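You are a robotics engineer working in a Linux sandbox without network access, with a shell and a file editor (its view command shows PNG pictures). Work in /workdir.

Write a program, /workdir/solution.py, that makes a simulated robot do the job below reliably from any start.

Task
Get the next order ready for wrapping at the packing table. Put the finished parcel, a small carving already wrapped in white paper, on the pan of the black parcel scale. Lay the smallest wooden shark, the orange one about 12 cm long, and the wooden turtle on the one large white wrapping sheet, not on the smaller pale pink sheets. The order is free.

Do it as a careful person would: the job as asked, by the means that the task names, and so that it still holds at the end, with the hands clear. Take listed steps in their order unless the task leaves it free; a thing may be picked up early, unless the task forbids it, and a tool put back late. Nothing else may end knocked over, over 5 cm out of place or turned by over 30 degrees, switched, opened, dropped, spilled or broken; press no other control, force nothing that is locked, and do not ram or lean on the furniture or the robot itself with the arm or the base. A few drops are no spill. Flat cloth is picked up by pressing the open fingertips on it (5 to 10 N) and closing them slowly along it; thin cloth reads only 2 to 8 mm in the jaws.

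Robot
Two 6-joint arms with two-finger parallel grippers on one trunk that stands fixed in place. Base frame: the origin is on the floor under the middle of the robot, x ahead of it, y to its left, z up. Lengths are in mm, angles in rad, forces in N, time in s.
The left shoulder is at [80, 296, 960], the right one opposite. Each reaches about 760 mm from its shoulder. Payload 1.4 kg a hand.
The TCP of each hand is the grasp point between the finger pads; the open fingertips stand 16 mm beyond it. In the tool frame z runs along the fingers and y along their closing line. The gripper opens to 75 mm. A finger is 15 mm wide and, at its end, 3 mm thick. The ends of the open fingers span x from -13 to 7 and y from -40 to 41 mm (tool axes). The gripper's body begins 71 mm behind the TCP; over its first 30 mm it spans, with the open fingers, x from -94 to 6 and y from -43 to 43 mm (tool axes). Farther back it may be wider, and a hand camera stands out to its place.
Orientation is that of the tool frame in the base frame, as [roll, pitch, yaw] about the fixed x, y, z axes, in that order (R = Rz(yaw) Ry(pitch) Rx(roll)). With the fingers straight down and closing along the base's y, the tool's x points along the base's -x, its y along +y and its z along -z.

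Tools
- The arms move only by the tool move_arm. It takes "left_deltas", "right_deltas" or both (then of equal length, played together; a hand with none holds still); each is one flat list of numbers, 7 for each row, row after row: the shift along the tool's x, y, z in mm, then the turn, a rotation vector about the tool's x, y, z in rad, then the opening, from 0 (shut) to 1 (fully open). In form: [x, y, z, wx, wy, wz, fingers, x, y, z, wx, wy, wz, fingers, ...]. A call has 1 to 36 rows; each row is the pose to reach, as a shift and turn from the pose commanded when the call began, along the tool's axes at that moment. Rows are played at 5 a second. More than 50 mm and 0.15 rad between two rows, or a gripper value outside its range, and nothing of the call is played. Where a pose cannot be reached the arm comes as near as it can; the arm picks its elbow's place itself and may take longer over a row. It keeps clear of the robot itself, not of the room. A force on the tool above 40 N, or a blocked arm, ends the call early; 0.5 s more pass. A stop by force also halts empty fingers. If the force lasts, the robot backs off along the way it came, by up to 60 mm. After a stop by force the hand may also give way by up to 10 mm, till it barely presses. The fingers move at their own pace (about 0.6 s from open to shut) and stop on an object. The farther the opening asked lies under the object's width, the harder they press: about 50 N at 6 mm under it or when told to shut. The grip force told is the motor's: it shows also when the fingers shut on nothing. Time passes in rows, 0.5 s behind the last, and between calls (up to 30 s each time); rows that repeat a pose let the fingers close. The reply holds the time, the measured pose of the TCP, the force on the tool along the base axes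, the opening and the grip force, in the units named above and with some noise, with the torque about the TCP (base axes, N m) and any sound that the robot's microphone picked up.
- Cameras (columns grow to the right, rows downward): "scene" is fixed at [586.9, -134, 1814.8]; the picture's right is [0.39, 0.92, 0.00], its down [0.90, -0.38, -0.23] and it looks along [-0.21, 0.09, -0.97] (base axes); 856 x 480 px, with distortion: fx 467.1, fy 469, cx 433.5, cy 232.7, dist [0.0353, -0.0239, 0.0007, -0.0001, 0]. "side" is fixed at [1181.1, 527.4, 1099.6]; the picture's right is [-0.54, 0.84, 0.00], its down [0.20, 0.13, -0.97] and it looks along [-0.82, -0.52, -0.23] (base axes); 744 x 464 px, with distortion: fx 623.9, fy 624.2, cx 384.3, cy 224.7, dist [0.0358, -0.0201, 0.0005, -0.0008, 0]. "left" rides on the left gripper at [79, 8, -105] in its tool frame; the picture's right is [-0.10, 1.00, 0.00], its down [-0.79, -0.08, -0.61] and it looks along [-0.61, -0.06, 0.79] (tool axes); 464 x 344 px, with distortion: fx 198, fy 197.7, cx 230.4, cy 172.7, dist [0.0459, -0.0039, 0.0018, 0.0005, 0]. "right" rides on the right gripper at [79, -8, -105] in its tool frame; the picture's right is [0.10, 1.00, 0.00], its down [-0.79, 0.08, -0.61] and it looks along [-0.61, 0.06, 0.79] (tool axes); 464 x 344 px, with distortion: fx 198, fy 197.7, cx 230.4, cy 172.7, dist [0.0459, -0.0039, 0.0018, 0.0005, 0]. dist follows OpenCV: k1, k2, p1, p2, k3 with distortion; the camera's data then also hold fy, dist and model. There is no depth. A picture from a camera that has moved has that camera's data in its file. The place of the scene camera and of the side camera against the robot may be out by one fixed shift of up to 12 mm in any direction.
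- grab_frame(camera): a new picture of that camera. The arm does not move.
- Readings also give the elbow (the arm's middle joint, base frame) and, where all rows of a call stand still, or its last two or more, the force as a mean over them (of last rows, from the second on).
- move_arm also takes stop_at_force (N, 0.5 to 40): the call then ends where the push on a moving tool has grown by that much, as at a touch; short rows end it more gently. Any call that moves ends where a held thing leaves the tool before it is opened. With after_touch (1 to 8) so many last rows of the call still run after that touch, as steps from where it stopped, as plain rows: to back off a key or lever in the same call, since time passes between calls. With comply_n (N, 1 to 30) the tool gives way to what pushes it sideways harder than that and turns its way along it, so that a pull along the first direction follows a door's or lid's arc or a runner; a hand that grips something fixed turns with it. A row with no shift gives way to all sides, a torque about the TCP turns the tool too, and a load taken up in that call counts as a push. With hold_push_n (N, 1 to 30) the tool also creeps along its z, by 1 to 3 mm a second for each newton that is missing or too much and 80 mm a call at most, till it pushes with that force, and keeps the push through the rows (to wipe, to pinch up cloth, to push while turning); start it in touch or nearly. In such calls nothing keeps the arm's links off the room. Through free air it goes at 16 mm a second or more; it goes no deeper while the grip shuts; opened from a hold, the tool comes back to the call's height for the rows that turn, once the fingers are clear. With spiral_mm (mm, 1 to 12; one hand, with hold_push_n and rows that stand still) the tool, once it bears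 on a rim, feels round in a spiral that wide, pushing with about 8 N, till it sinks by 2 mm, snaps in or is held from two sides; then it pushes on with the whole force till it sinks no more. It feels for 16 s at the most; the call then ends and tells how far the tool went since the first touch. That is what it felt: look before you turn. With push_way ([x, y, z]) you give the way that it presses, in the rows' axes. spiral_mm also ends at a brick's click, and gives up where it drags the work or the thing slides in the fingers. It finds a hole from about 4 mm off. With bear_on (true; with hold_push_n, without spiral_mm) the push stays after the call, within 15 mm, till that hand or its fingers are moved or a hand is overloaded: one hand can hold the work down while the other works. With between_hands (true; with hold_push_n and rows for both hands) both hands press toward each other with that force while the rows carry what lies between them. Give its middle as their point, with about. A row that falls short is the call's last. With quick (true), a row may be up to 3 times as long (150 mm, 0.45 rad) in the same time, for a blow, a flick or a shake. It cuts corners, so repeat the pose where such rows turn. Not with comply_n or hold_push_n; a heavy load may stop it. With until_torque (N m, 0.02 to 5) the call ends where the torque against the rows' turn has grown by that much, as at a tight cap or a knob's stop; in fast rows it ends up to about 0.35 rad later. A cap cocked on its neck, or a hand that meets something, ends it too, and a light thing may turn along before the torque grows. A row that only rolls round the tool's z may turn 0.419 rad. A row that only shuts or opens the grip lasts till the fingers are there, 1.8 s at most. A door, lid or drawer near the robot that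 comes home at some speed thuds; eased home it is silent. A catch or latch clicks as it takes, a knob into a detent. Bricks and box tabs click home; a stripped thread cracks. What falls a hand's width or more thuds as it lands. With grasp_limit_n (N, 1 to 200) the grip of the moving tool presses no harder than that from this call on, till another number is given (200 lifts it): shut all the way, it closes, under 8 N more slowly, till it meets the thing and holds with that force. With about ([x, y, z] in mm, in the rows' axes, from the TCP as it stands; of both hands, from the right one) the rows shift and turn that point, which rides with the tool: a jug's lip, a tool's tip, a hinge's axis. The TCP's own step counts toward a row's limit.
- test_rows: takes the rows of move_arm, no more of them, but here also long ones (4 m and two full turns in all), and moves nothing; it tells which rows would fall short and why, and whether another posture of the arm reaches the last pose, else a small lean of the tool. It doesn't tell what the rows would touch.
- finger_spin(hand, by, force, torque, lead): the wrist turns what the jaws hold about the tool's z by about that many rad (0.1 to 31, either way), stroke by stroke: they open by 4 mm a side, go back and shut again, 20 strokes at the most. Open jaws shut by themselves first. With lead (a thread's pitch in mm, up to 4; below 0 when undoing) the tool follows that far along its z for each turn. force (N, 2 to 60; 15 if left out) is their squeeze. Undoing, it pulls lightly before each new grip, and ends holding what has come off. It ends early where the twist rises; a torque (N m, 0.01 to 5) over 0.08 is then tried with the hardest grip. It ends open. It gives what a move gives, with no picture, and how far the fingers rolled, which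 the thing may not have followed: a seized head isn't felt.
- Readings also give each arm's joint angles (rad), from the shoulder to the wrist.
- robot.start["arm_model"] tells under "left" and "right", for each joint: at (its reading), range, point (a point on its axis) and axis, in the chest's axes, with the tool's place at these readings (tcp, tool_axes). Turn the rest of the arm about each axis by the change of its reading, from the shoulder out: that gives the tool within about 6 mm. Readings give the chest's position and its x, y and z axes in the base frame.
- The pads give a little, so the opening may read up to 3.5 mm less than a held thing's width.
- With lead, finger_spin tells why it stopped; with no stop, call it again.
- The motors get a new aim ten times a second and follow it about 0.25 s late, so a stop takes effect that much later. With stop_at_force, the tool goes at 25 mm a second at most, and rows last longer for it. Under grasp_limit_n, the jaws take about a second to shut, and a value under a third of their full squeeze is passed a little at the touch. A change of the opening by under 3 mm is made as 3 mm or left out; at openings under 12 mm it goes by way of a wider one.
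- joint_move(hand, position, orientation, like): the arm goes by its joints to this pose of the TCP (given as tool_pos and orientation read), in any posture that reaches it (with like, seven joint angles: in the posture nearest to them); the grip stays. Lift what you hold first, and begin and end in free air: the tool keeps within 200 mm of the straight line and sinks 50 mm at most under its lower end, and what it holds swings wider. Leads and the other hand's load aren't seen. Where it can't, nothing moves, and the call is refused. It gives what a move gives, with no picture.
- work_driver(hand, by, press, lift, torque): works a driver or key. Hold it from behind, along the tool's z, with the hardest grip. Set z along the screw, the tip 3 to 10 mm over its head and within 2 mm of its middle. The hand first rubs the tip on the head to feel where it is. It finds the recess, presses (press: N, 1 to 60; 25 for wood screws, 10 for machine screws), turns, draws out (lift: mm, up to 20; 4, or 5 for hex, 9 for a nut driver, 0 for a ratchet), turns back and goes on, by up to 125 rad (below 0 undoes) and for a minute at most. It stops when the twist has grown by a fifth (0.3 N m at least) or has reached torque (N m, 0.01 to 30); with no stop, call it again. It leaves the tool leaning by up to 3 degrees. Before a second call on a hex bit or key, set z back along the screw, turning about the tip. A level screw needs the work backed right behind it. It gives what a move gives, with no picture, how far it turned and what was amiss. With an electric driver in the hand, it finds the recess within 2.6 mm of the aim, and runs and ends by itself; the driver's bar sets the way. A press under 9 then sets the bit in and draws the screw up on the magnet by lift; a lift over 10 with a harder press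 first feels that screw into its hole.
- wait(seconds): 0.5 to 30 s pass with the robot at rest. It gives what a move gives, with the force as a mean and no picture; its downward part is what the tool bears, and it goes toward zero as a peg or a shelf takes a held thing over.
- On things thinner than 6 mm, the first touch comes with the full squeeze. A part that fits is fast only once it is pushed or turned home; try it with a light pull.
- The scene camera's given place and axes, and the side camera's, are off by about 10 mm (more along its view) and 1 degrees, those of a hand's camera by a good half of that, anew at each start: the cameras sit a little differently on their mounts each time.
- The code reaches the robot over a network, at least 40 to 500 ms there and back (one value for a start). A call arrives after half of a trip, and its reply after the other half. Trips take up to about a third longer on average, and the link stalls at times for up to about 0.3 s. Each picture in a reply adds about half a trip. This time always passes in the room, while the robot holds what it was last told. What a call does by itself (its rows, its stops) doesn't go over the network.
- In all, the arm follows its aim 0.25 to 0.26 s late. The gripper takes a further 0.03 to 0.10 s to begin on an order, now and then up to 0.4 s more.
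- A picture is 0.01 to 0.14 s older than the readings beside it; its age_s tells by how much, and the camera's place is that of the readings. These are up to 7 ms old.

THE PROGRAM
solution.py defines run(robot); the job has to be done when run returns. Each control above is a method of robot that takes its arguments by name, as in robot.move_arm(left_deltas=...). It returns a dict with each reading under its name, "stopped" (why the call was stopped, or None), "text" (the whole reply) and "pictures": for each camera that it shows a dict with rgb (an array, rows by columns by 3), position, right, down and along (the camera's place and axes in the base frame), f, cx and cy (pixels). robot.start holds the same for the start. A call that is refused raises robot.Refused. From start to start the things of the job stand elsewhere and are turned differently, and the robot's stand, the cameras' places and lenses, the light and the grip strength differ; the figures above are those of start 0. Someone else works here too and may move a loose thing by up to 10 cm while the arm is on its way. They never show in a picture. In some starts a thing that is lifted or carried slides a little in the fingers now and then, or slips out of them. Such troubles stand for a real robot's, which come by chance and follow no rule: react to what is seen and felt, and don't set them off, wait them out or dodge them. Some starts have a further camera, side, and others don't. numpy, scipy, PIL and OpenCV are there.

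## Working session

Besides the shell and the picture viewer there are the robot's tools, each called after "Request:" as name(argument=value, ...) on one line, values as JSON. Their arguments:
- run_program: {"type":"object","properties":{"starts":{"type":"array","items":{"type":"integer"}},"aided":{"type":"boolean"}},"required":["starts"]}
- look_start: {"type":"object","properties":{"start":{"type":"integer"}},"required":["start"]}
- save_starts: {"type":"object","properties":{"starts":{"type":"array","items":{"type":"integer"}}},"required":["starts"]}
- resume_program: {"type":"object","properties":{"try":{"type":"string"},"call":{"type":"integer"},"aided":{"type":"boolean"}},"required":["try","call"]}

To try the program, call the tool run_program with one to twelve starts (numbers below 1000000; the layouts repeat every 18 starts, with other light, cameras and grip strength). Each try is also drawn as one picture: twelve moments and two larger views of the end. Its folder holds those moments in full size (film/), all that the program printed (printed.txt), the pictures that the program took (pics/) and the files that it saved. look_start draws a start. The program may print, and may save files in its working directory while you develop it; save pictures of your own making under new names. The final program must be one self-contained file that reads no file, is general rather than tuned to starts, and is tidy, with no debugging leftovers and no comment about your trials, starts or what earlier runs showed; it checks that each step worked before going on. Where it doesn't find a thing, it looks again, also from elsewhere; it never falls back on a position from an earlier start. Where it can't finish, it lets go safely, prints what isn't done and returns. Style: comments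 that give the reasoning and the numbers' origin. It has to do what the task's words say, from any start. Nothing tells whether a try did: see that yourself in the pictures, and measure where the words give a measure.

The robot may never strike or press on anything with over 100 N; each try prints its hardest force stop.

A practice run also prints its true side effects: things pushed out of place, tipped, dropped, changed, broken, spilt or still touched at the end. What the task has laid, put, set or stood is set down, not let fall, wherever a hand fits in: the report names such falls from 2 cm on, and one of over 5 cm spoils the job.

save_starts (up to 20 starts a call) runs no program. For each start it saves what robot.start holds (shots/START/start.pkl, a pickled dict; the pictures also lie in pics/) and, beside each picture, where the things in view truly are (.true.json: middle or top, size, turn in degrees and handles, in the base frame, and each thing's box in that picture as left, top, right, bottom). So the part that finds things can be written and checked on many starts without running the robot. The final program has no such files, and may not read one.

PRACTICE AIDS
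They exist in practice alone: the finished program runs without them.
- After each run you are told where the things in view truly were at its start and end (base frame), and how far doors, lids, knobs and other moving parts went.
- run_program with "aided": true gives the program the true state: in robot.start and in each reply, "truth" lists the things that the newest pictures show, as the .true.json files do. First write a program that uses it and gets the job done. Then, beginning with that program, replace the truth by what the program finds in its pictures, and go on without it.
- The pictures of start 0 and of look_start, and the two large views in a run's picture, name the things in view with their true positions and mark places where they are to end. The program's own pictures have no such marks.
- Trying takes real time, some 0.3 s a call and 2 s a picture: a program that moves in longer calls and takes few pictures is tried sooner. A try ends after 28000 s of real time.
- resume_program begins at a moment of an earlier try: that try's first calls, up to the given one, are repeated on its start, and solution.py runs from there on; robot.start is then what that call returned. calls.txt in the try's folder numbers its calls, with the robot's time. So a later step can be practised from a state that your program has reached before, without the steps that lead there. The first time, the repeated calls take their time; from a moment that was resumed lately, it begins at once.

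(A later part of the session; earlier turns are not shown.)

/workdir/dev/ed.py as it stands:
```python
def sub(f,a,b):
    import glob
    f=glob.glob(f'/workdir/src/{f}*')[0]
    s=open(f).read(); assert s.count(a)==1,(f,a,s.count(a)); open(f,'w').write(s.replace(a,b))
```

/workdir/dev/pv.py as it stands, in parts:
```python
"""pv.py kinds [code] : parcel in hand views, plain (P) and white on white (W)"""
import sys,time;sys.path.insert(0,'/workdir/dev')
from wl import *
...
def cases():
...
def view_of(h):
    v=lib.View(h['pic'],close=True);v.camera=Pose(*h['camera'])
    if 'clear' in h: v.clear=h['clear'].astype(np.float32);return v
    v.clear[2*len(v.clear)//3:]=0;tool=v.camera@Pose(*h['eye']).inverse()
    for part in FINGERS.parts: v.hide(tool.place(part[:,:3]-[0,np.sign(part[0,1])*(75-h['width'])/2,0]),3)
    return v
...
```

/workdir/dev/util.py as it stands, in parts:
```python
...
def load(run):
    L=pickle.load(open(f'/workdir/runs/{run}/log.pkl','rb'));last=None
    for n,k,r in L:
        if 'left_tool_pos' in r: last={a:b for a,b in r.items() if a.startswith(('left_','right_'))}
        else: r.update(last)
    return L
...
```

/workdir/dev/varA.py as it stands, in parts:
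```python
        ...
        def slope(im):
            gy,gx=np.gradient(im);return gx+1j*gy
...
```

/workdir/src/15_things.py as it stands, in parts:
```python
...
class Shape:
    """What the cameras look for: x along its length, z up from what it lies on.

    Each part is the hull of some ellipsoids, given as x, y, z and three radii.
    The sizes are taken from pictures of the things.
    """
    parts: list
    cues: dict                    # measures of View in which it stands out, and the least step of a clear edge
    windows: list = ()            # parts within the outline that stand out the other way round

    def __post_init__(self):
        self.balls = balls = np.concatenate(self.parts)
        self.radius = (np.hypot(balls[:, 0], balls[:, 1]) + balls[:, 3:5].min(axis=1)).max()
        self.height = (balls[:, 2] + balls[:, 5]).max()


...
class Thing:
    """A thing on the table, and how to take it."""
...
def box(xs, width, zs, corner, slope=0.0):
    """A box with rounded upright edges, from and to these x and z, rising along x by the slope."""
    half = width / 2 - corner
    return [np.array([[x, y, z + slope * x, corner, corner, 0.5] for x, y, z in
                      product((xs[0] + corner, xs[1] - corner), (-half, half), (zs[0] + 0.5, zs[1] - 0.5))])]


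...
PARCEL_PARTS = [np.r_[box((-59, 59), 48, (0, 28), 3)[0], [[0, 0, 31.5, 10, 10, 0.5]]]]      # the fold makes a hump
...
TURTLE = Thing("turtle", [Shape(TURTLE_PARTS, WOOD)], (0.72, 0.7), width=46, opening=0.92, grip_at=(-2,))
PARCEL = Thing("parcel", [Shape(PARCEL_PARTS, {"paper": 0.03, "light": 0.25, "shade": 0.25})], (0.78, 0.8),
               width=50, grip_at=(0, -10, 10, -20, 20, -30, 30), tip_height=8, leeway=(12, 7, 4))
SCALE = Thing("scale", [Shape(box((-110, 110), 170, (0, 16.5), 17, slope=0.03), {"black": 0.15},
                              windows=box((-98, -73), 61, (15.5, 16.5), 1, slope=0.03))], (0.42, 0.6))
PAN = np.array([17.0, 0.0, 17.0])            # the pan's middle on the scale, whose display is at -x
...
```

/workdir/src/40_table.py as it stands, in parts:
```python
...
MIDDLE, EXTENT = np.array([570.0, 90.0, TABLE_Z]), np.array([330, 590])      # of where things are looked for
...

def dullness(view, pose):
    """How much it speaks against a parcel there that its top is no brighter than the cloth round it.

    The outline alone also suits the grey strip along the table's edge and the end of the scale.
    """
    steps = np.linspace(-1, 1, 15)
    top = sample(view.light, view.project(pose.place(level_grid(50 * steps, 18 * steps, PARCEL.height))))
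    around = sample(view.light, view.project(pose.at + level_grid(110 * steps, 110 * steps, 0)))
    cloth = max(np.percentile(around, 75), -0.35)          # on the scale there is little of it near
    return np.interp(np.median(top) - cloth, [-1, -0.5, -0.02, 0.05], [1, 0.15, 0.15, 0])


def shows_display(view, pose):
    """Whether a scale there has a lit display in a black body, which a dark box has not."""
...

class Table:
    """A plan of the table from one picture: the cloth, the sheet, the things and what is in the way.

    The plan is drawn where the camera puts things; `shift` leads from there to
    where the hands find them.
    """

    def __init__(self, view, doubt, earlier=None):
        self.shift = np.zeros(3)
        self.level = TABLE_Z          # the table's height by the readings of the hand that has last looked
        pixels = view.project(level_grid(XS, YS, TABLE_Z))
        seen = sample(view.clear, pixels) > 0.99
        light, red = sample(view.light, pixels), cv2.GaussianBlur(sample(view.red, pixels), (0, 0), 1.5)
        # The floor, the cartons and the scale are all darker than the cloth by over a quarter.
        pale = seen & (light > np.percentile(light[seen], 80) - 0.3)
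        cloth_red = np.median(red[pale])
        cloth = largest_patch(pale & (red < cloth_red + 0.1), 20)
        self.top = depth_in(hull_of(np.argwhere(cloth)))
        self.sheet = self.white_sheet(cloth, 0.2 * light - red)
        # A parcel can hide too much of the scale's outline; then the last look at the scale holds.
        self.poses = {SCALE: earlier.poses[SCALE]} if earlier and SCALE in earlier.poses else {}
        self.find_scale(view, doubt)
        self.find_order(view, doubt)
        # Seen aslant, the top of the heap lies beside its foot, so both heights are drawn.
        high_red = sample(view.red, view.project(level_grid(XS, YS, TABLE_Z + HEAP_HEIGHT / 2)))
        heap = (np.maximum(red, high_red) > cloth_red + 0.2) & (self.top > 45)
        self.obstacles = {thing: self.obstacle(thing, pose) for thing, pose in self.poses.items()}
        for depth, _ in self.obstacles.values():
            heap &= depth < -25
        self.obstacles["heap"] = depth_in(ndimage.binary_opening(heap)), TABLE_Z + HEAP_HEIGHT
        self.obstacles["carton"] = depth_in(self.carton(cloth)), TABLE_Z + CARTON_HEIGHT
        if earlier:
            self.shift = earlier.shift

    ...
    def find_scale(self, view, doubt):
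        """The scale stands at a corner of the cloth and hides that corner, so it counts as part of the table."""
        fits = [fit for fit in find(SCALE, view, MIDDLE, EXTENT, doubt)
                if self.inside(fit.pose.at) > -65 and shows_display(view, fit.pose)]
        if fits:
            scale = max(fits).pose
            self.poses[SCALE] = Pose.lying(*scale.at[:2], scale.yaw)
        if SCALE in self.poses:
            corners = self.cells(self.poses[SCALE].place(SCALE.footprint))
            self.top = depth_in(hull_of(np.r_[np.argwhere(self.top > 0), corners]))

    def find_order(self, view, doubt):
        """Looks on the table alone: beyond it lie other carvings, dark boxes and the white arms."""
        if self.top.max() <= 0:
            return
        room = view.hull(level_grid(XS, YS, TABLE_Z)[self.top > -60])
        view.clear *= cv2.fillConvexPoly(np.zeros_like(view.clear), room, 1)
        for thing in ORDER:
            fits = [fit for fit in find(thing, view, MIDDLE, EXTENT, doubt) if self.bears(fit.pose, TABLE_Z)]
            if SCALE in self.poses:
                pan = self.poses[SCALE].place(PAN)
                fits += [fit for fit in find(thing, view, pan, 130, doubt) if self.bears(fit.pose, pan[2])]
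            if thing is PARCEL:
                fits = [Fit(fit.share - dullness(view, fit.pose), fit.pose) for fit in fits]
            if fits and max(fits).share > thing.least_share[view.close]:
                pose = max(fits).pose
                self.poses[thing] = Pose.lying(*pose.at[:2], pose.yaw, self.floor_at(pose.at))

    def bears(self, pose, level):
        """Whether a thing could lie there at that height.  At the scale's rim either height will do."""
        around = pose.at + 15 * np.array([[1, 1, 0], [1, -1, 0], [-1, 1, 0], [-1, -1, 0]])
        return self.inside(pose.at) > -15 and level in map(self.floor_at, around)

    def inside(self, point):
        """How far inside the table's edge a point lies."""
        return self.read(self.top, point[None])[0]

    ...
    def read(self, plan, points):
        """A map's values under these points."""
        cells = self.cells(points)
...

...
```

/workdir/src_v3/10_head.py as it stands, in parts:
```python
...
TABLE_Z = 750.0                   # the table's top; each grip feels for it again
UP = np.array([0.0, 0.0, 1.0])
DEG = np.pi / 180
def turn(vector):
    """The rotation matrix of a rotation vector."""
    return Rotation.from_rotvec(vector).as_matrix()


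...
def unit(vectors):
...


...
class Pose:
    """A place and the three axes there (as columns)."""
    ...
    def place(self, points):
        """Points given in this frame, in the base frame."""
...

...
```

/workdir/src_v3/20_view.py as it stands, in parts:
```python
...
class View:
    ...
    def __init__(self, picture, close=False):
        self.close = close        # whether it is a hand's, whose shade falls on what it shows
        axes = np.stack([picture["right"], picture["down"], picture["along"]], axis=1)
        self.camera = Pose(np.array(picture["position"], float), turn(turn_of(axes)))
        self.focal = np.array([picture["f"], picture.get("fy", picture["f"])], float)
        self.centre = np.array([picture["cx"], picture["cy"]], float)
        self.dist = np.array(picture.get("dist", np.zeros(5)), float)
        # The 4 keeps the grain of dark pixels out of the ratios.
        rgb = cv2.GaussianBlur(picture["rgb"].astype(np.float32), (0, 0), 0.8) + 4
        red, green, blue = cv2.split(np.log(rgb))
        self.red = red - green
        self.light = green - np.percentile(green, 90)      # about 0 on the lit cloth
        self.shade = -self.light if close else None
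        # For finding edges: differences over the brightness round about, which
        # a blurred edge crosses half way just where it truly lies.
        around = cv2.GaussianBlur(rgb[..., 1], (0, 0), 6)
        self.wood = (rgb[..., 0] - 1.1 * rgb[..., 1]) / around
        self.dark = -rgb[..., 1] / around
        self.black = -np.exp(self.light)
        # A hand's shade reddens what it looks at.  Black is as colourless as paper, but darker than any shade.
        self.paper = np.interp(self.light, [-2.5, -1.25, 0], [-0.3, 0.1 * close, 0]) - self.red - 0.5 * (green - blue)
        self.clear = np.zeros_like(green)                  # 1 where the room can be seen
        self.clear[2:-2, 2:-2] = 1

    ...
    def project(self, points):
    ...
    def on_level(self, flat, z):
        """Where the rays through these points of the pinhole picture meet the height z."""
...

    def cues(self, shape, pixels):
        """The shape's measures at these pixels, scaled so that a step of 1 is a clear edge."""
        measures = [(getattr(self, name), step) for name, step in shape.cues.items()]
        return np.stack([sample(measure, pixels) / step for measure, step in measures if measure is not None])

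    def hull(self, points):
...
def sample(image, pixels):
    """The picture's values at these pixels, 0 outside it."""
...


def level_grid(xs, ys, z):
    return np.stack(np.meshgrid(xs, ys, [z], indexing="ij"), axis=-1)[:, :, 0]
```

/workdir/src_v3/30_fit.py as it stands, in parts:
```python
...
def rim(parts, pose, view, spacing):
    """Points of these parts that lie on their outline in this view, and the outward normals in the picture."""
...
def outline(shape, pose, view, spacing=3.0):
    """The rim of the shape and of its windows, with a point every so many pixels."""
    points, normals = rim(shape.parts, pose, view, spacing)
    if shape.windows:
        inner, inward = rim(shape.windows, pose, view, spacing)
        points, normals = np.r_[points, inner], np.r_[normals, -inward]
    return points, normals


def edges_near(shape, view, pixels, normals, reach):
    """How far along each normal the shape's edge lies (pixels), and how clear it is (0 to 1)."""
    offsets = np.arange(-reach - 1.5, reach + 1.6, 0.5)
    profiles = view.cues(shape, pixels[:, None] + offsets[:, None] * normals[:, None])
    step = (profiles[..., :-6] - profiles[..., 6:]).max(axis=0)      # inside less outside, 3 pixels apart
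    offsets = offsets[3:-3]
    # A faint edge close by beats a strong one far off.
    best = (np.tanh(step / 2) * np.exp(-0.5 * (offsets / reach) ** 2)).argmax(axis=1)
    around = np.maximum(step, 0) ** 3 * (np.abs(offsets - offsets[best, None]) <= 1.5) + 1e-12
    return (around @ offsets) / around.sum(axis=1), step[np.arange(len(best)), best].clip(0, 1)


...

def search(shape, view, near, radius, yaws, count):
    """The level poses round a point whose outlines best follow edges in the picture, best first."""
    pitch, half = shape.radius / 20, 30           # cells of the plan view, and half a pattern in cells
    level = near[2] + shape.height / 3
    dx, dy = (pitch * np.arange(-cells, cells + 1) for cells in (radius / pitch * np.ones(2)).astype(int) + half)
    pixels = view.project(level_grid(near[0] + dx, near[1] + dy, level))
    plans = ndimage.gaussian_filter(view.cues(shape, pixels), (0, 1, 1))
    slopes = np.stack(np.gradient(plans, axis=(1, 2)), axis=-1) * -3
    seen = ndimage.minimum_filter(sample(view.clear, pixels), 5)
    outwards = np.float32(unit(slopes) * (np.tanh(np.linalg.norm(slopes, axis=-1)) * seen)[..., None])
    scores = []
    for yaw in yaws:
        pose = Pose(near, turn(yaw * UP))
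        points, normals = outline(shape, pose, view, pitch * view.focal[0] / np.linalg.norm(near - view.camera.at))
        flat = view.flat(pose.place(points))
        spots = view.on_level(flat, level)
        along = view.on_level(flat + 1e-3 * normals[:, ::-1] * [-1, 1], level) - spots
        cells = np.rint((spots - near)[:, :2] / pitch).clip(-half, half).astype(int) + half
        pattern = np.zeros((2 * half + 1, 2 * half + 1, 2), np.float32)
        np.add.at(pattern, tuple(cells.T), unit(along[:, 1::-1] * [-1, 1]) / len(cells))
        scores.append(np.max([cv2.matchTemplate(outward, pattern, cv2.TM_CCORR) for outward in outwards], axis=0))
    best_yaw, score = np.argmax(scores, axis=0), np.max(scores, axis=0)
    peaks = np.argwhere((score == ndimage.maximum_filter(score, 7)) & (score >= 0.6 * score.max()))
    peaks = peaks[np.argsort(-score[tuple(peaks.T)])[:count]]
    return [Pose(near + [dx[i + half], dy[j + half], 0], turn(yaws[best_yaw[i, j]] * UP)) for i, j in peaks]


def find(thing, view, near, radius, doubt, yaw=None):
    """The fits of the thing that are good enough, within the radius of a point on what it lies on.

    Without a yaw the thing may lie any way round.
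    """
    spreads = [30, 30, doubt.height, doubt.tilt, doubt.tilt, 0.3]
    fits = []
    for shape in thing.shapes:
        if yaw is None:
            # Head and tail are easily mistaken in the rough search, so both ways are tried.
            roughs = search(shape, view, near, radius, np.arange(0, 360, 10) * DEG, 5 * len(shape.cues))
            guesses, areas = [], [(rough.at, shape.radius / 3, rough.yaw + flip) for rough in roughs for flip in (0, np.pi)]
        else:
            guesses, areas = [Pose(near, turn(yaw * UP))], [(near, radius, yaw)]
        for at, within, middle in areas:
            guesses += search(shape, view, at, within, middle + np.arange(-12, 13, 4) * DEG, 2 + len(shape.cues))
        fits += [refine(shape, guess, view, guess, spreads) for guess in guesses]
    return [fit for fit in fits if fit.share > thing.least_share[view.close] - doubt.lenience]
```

```bash
cd /workdir && export OMP_NUM_THREADS=1 OPENBLAS_NUM_THREADS=1; cat > /tmp/e.py <<'E'
import sys;sys.path.insert(0,'/workdir/dev')
from ed import sub
sub('15','''    windows: list = ()            # parts within the outline that stand out the other way round
''','''    panels: list = ()             # paler faces within the outline, whose rims show as well
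    faint: bool = False           # whether it may lie on its own colour, so that any sharp edge has to do
''')
sub('15','''windows=box((-98''','''panels=box((-98''')
sub('15','''PARCEL = Thing("parcel", [Shape(PARCEL_PARTS, {"paper": 0.03, "light": 0.25, "shade": 0.25})], (0.78, 0.8),
               width=50,''','''PARCEL = Thing("parcel", [Shape(PARCEL_PARTS, {"paper": 0.03}, box((-58, 58), 47, (26, 27), 3), faint=True)], (0.66, 0.7),
               width=50,''')
sub('20','''        self.shade = -self.light if close else None
''','''        self.sharp = sharp_edges(self.light)
''')
sub('20','''        measures = [(getattr(self, name), step) for name, step in shape.cues.items()]
        return np.stack([sample(measure, pixels) / step for measure, step in measures if measure is not None])
''','''        return np.stack([sample(getattr(self, name), pixels) / step for name, step in shape.cues.items()])
''')
sub('20','''def level_grid(''','''def slope(image):
    """The rise from column to column and from row to row, as complex numbers."""
    rows, columns = np.gradient(image)
    return columns + 1j * rows


def sharp_edges(light):
    """Sharp edges as complex numbers: their strength (0 to 1), and their angle doubled, so that either side may be the paler.

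    White on white, an edge is a step of a few per cent.  That of a shadow is
    far stronger, but soft: blurring the picture hardly flattens it.
    """
    fine, soft = slope(light), slope(cv2.GaussianBlur(light, (0, 0), 2.5))
    strength = np.tanh(np.maximum(np.abs(fine) - 1.25 * np.abs(soft), 0) / 0.006)      # the grain is about 0.003
    return ndimage.gaussian_filter(strength * np.exp(2j * np.angle(fine)), 1.2)


def level_grid(''')
sub('30','''    """The rim of the shape and of its windows, with''','''    """The rim of the shape and of its panels, with''')
sub('30','''    if shape.windows:
        inner, inward = rim(shape.windows,''','''    if shape.panels:
        inner, inward = rim(shape.panels,''')
sub('30','''    profiles = view.cues(shape, pixels[:, None] + offsets[:, None] * normals[:, None])
    step = (profiles[..., :-6] - profiles[..., 6:]).max(axis=0)      # inside less outside, 3 pixels apart
''','''    spots = pixels[:, None] + offsets[:, None] * normals[:, None]
    profiles = view.cues(shape, spots)
    step = (profiles[..., :-6] - profiles[..., 6:]).max(axis=0)      # inside less outside, 3 pixels apart
    if shape.faint:               # a sharp edge counts if it runs within about 30 degrees of the outline
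        sharp = sample(view.sharp, spots[:, 3:-3]) * (normals @ [1, -1j])[:, None] ** 2
        step = np.maximum(step, 5 * sharp.real - 2 * np.abs(sharp))
''')
s=open('/workdir/src/30_fit.py').read()
a=s.index('def search(');b=s.index('    best_yaw, score =')
s=s[:a]+'''def edge_plans(shape, view, grid):
    """The edges under a level grid as complex numbers that point outward, and the factor on each plan's angles."""
    pixels = view.project(grid)
    plans = [(-3 * slope(ndimage.gaussian_filter(cue, 1)), 1) for cue in view.cues(shape, pixels)]
    if shape.faint:
        sharp = sample(ndimage.gaussian_filter(view.sharp, 1), pixels)
        normals = np.sqrt(sharp).real * slope(pixels[..., 0]) + np.sqrt(sharp).imag * slope(pixels[..., 1])
        plans.append((5 * ndimage.gaussian_filter(np.abs(sharp) * np.exp(2j * np.angle(normals)), 1), 2))
    seen = ndimage.minimum_filter(sample(view.clear, pixels), 5)
    return [(np.exp(1j * np.angle(plan)) * np.tanh(np.abs(plan)) * seen, factor) for plan, factor in plans]


def channels(numbers):
    return np.stack([numbers.real, numbers.imag], axis=-1).astype(np.float32)


def search(shape, view, near, radius, yaws, count):
    """The level poses round a point whose outlines best follow edges in the picture, best first."""
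    pitch, half = shape.radius / 20, 30           # cells of the plan view, and half a pattern in cells
    level = near[2] + shape.height / 3
    dx, dy = (pitch * np.arange(-cells, cells + 1) for cells in (radius / pitch * np.ones(2)).astype(int) + half)
    plans = [(channels(plan), factor) for plan, factor in edge_plans(shape, view, level_grid(near[0] + dx, near[1] + dy, level))]
    scores = []
    for yaw in yaws:
        pose = Pose(near, turn(yaw * UP))
        points, normals = outline(shape, pose, view, pitch * view.focal[0] / np.linalg.norm(near - view.camera.at))
        flat = view.flat(pose.place(points))
        spots = view.on_level(flat, level)
        along = view.on_level(flat + 1e-3 * normals[:, ::-1] * [-1, 1], level) - spots
        cells = np.rint((spots - near)[:, :2] / pitch).clip(-half, half).astype(int) + half
        matches = []
        for plan, factor in plans:
            pattern = np.zeros((2 * half + 1, 2 * half + 1), complex)
            np.add.at(pattern, tuple(cells.T), (unit(along) @ [1, -1j, 0]) ** factor / len(cells))
            matches.append(cv2.matchTemplate(plan, channels(pattern), cv2.TM_CCORR))
        scores.append(np.max(matches, axis=0))
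'''+s[b:]
s=s.replace("np.arange(0, 360, 10) * DEG, 5 * len(shape.cues))","np.arange(0, 360, 10) * DEG, 10 if shape.faint else 5)")
s=s.replace("np.arange(-12, 13, 4) * DEG, 2 + len(shape.cues))","np.arange(-12, 13, 4) * DEG, 5 if shape.faint else 3)")
s=s.replace('''def find(thing, view''','''def has_its_colours(thing, view, pose):
    """Whether what lies within an outline is like the thing.  The carvings' outlines are telling enough."""
    steps = np.linspace(-1, 1, 11)

    def within(measure, x, length, width):
        face = level_grid(x + length * steps, width * steps, thing.height - 2)
        return np.median(sample(measure, view.project(pose.place(face))))

    if thing is PARCEL:           # neither the black scale nor brown cardboard
        return within(view.light, 0, 50, 18) > -1.3 and within(view.paper, 0, 50, 18) > -0.2
    if thing is SCALE:            # its display is about three times as bright as its body; a dark box has none
        return within(view.light, -85, 9, 26) - within(view.light, 0, 100, 75) > 0.6 and within(view.red, 0, 100, 75) < 0.25
    return True


def find(thing, view''')
s=s.replace('''    return [fit for fit in fits if fit.share > thing.least_share[view.close] - doubt.lenience]''','''    least = thing.least_share[view.close] - doubt.lenience
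    return [fit for fit in fits if fit.share > least and has_its_colours(thing, view, fit.pose)]''')
open('/workdir/src/30_fit.py','w').write(s)
s=open('/workdir/src/40_table.py').read()
a=s.index('def dullness(');b=s.index('class Table')
s=s[:a]+s[b:]
open('/workdir/src/40_table.py','w').write(s)
sub('40','''        fits = [fit for fit in find(SCALE, view, MIDDLE, EXTENT, doubt)
                if self.inside(fit.pose.at) > -65 and shows_display(view, fit.pose)]
''','''        fits = [fit for fit in find(SCALE, view, *self.area, doubt) if self.inside(fit.pose.at) > -65]
''')
sub('40','find(thing, view, MIDDLE, EXTENT, doubt)','find(thing, view, *self.area, doubt)')
sub('40','''        self.level = TABLE_Z ''','''        # A hand's camera is turned forward, and shows things large enough only within 25 cm of that.
        self.area = (view.on_level(np.array([[0, -0.35]]), TABLE_Z)[0], 250) if view.close else (MIDDLE, EXTENT)
        self.level = TABLE_Z ''')
sub('40','fit.share - dullness(view, fit.pose)','fit.share - self.dullness(view, fit.pose)')
sub('40','''    def bears(self''','''    def dullness(self, view, pose):
        """How much it speaks against a parcel there that its top is no brighter than the cloth round it.

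        The outline alone also suits the streaked strip along the table's edge.
        Farther in it may lie on the sheet, or in the shade of the hand that looks.
        """
        steps = np.linspace(-1, 1, 15)
        top = sample(view.light, view.project(pose.place(level_grid(50 * steps, 18 * steps, PARCEL.height))))
        around = sample(view.light, view.project(pose.at + level_grid(110 * steps, 110 * steps, 0)))
        darker = max(np.percentile(around, 75), -0.35) - np.median(top)      # on the scale there is little cloth near
        if view.close:
            return 0.0
        return 1.0 if darker > 0.4 else 0.25 * (darker > -0.05 and self.inside(pose.at) < 95)

    def bears(self''')
E
python /tmp/e.py; python dev/pv.py aim,track,look; cat > /tmp/v.py <<'E'
import sys;sys.path.insert(0,'/workdir/dev')
from pv import *
C={c['name']:c for c in cases()};st=np.linspace(-1,1,11);A=[]
for r in pickle.load(open('/workdir/dev/pv.pkl','rb')):
    f=max(r[2],r[4],key=lambda f:f[0]);v=view_of(C[r[0]]);px=v.project(Pose(*f[1:]).place(level_grid(50*st,18*st,30)))
    A.append((np.median(sample(v.light,px)),np.median(sample(v.paper,px)),r[0],round(f[0],2)))
print(*[(round(a[0],2),*a[2:]) for a in sorted(A)[:8]]);print(*[(round(a[1],2),*a[2:]) for a in sorted(A,key=lambda a:a[1])[:8]])
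E
python /tmp/v.py | sed 's/np.float..//g'
```

```text
aimP 130 narrow true [0.66 0.75 0.79 0.86 0.89] false [0.   0.49 0.73] lost 0 err [4.6 2.9 5.8] low 12_29#76 11_24#89 13_26#14 11_8#14
       wide true [0.66 0.74 0.78 0.86 0.89] false [0.   0.6  0.65 0.75] missed 0 lost 0 12_27#92 10_15#95 13_26#16 13_33#16
aimW 115 narrow true [0.   0.72 0.76 0.81 0.87] false [0.   0.42 0.72] lost 3 err [4.7 5.8 8.5] low 13_0w3 13_47w13 13_0w5 13_0w4
       wide true [0.4  0.73 0.76 0.82 0.87] false [0.   0.51 0.65 0.72] missed 0 lost 1 13_26w4 13_26w6 11_23#109 13_47#65
look 36 narrow true [0.54 0.55 0.58 0.67 0.74] false [0.  0.4 0.5] lost 0 err [10.1  6.7  7.7] low 13_56w1 13_42w1 13_0w1 13_0w2
       wide true [0.   0.   0.54 0.68 0.73] false [0.37 0.53 0.55 0.56] missed 3 lost 3 13_26w8 13_26w1 13_47w1 13_30w8
trackP 105 narrow true [0.   0.6  0.69 0.78 0.84] false [0. 0. 0.] lost 1 err [4.4 3.7 5.8] low 07_0#155 07_0#136 09_17#93 09_14#21
trackW 29 narrow true [0.49 0.66 0.73 0.78 0.82] false [0. 0. 0.] lost 0 err [3.6 5.5 6.4] low 13_56#126 13_38#57 12_25#106 10_5#21
46s
((-1.23), '07_0#155', 0) ((-1.22), '09_10#147', (0.83)) ((-1.13), '11_28#21', (0.6)) ((-1.01), '12_20#82', (0.77)) ((-0.99), '12_27#21', (0.8)) ((-0.99), '12_29#83', (0.65)) ((-0.98), '12_25#20', (0.75)) ((-0.98), '11_23#114', (0.77))
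((-0.56), '07_0#155', 0) ((-0.2), '12_29#83', (0.65)) ((-0.14), '08_4#15', (0.94)) ((-0.14), '08_4#12', (0.95)) ((-0.14), '08_4#10', (0.95)) ((-0.14), '08_4#17', (0.9)) ((-0.13), '07_0#136', (0.35)) ((-0.13), '07_0#131', (0.88))Traceback (most recent call last):
  File "/tmp/e.py", line 118, in <module>
    sub('40','''        self.level = TABLE_Z ''','''        # A hand's camera is turned forward, and shows things large enough only within 25 cm of that.
    ~~~^^^^^^^^^^^^^^^^^^^^^^^^^^^^^^^^^^^^^^^^^^^^^^^^^^^^^^^^^^^^^^^^^^^^^^^^^^^^^^^^^^^^^^^^^^^^^^^^^^^^^^^^^^^^^^^^^^^^^^^^^^^^^^^^^^^^^^^^^^^^^^^^^^
            self.area = (view.on_level(np.array([[0, -0.35]]), TABLE_Z)[0], 250) if view.close else (MIDDLE, EXTENT)
            ^^^^^^^^^^^^^^^^^^^^^^^^^^^^^^^^^^^^^^^^^^^^^^^^^^^^^^^^^^^^^^^^^^^^^^^^^^^^^^^^^^^^^^^^^^^^^^^^^^^^^^^^
            self.level = TABLE_Z ''')
            ^^^^^^^^^^^^^^^^^^^^^^^^^
  File "/workdir/dev/ed.py", line 4, in sub
    s=open(f).read(); assert s.count(a)==1,(f,a,s.count(a)); open(f,'w').write(s.replace(a,b))
                             ^^^^^^^^^^^^^
AssertionError: ('/workdir/src/40_table.py', '        self.level = TABLE_Z ', 2)
```

```bash
cd /workdir; ls; cat /tmp/e.py; wc -l src/*
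```

```text
build.sh
dev
pics
runs
shots
solution.py
src
src_v1
src_v2
src_v3
start0
import sys;sys.path.insert(0,'/workdir/dev')
from ed import sub
sub('15','''    windows: list = ()            # parts within the outline that stand out the other way round
''','''    panels: list = ()             # paler faces within the outline, whose rims show as well
    faint: bool = False           # whether it may lie on its own colour, so that any sharp edge has to do
''')
sub('15','''windows=box((-98''','''panels=box((-98''')
sub('15','''PARCEL = Thing("parcel", [Shape(PARCEL_PARTS, {"paper": 0.03, "light": 0.25, "shade": 0.25})], (0.78, 0.8),
               width=50,''','''PARCEL = Thing("parcel", [Shape(PARCEL_PARTS, {"paper": 0.03}, box((-58, 58), 47, (26, 27), 3), faint=True)], (0.66, 0.7),
               width=50,''')
sub('20','''        self.shade = -self.light if close else None
''','''        self.sharp = sharp_edges(self.light)
''')
sub('20','''        measures = [(getattr(self, name), step) for name, step in shape.cues.items()]
        return np.stack([sample(measure, pixels) / step for measure, step in measures if measure is not None])
''','''        return np.stack([sample(getattr(self, name), pixels) / step for name, step in shape.cues.items()])
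''')
sub('20','''def level_grid(''','''def slope(image):
    """The rise from column to column and from row to row, as complex numbers."""
    rows, columns = np.gradient(image)
    return columns + 1j * rows


def sharp_edges(light):
    """Sharp edges as complex numbers: their strength (0 to 1), and their angle doubled, so that either side may be the paler.

    White on white, an edge is a step of a few per cent.  That of a shadow is
    far stronger, but soft: blurring the picture hardly flattens it.
    """
    fine, soft = slope(light), slope(cv2.GaussianBlur(light, (0, 0), 2.5))
    strength = np.tanh(np.maximum(np.abs(fine) - 1.25 * np.abs(soft), 0) / 0.006)      # the grain is about 0.003
    return ndimage.gaussian_filter(strength * np.exp(2j * np.angle(fine)), 1.2)


def level_grid(''')
sub('30','''    """The rim of the shape and of its windows, with''','''    """The rim of the shape and of its panels, with''')
sub('30','''    if shape.windows:
        inner, inward = rim(shape.windows,''','''    if shape.panels:
        inner, inward = rim(shape.panels,''')
sub('30','''    profiles = view.cues(shape, pixels[:, None] + offsets[:, None] * normals[:, None])
    step = (profiles[..., :-6] - profiles[..., 6:]).max(axis=0)      # inside less outside, 3 pixels apart
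''','''    spots = pixels[:, None] + offsets[:, None] * normals[:, None]
    profiles = view.cues(shape, spots)
    step = (profiles[..., :-6] - profiles[..., 6:]).max(axis=0)      # inside less outside, 3 pixels apart
    if shape.faint:               # a sharp edge counts if it runs within about 30 degrees of the outline
        sharp = sample(view.sharp, spots[:, 3:-3]) * (normals @ [1, -1j])[:, None] ** 2
        step = np.maximum(step, 5 * sharp.real - 2 * np.abs(sharp))
''')
s=open('/workdir/src/30_fit.py').read()
a=s.index('def search(');b=s.index('    best_yaw, score =')
s=s[:a]+'''def edge_plans(shape, view, grid):
    """The edges under a level grid as complex numbers that point outward, and the factor on each plan's angles."""
    pixels = view.project(grid)
    plans = [(-3 * slope(ndimage.gaussian_filter(cue, 1)), 1) for cue in view.cues(shape, pixels)]
    if shape.faint:
        sharp = sample(ndimage.gaussian_filter(view.sharp, 1), pixels)
        normals = np.sqrt(sharp).real * slope(pixels[..., 0]) + np.sqrt(sharp).imag * slope(pixels[..., 1])
        plans.append((5 * ndimage.gaussian_filter(np.abs(sharp) * np.exp(2j * np.angle(normals)), 1), 2))
    seen = ndimage.minimum_filter(sample(view.clear, pixels), 5)
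    return [(np.exp(1j * np.angle(plan)) * np.tanh(np.abs(plan)) * seen, factor) for plan, factor in plans]


def channels(numbers):
    return np.stack([numbers.real, numbers.imag], axis=-1).astype(np.float32)


def search(shape, view, near, radius, yaws, count):
    """The level poses round a point whose outlines best follow edges in the picture, best first."""
    pitch, half = shape.radius / 20, 30           # cells of the plan view, and half a pattern in cells
    level = near[2] + shape.height / 3
    dx, dy = (pitch * np.arange(-cells, cells + 1) for cells in (radius / pitch * np.ones(2)).astype(int) + half)
    plans = [(channels(plan), factor) for plan, factor in edge_plans(shape, view, level_grid(near[0] + dx, near[1] + dy, level))]
    scores = []
    for yaw in yaws:
        pose = Pose(near, turn(yaw * UP))
        points, normals = outline(shape, pose, view, pitch * view.focal[0] / np.linalg.norm(near - view.camera.at))
        flat = view.flat(pose.place(points))
        spots = view.on_level(flat, level)
        along = view.on_level(flat + 1e-3 * normals[:, ::-1] * [-1, 1], level) - spots
        cells = np.rint((spots - near)[:, :2] / pitch).clip(-half, half).astype(int) + half
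        matches = []
        for plan, factor in plans:
            pattern = np.zeros((2 * half + 1, 2 * half + 1), complex)
            np.add.at(pattern, tuple(cells.T), (unit(along) @ [1, -1j, 0]) ** factor / len(cells))
            matches.append(cv2.matchTemplate(plan, channels(pattern), cv2.TM_CCORR))
        scores.append(np.max(matches, axis=0))
'''+s[b:]
s=s.replace("np.arange(0, 360, 10) * DEG, 5 * len(shape.cues))","np.arange(0, 360, 10) * DEG, 10 if shape.faint else 5)")
s=s.replace("np.arange(-12, 13, 4) * DEG, 2 + len(shape.cues))","np.arange(-12, 13, 4) * DEG, 5 if shape.faint else 3)")
s=s.replace('''def find(thing, view''','''def has_its_colours(thing, view, pose):
    """Whether what lies within an outline is like the thing.  The carvings' outlines are telling enough."""
    steps = np.linspace(-1, 1, 11)

    def within(measure, x, length, width):
        face = level_grid(x + length * steps, width * steps, thing.height - 2)
        return np.median(sample(measure, view.project(pose.place(face))))

    if thing is PARCEL:           # neither the black scale nor brown cardboard
        return within(view.light, 0, 50, 18) > -1.3 and within(view.paper, 0, 50, 18) > -0.2
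    if thing is SCALE:            # its display is about three times as bright as its body; a dark box has none
        return within(view.light, -85, 9, 26) - within(view.light, 0, 100, 75) > 0.6 and within(view.red, 0, 100, 75) < 0.25
    return True


def find(thing, view''')
s=s.replace('''    return [fit for fit in fits if fit.share > thing.least_share[view.close] - doubt.lenience]''','''    least = thing.least_share[view.close] - doubt.lenience
    return [fit for fit in fits if fit.share > least and has_its_colours(thing, view, fit.pose)]''')
open('/workdir/src/30_fit.py','w').write(s)
s=open('/workdir/src/40_table.py').read()
a=s.index('def dullness(');b=s.index('class Table')
s=s[:a]+s[b:]
open('/workdir/src/40_table.py','w').write(s)
sub('40','''        fits = [fit for fit in find(SCALE, view, MIDDLE, EXTENT, doubt)
                if self.inside(fit.pose.at) > -65 and shows_display(view, fit.pose)]
''','''        fits = [fit for fit in find(SCALE, view, *self.area, doubt) if self.inside(fit.pose.at) > -65]
''')
sub('40','find(thing, view, MIDDLE, EXTENT, doubt)','find(thing, view, *self.area, doubt)')
sub('40','''        self.level = TABLE_Z ''','''        # A hand's camera is turned forward, and shows things large enough only within 25 cm of that.
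        self.area = (view.on_level(np.array([[0, -0.35]]), TABLE_Z)[0], 250) if view.close else (MIDDLE, EXTENT)
        self.level = TABLE_Z ''')
sub('40','fit.share - dullness(view, fit.pose)','fit.share - self.dullness(view, fit.pose)')
sub('40','''    def bears(self''','''    def dullness(self, view, pose):
        """How much it speaks against a parcel there that its top is no brighter than the cloth round it.

        The outline alone also suits the streaked strip along the table's edge.
        Farther in it may lie on the sheet, or in the shade of the hand that looks.
        """
        steps = np.linspace(-1, 1, 15)
        top = sample(view.light, view.project(pose.place(level_grid(50 * steps, 18 * steps, PARCEL.height))))
        around = sample(view.light, view.project(pose.at + level_grid(110 * steps, 110 * steps, 0)))
        darker = max(np.percentile(around, 75), -0.35) - np.median(top)      # on the scale there is little cloth near
        if view.close:
            return 0.0
        return 1.0 if darker > 0.4 else 0.25 * (darker > -0.05 and self.inside(pose.at) < 95)

    def bears(self''')
   73 src/10_head.py
   97 src/15_things.py
   93 src/20_view.py
  193 src/30_fit.py
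  164 src/40_table.py
  214 src/50_arm.py
  125 src/60_plan.py
  209 src/70_job.py
 1168 total
```

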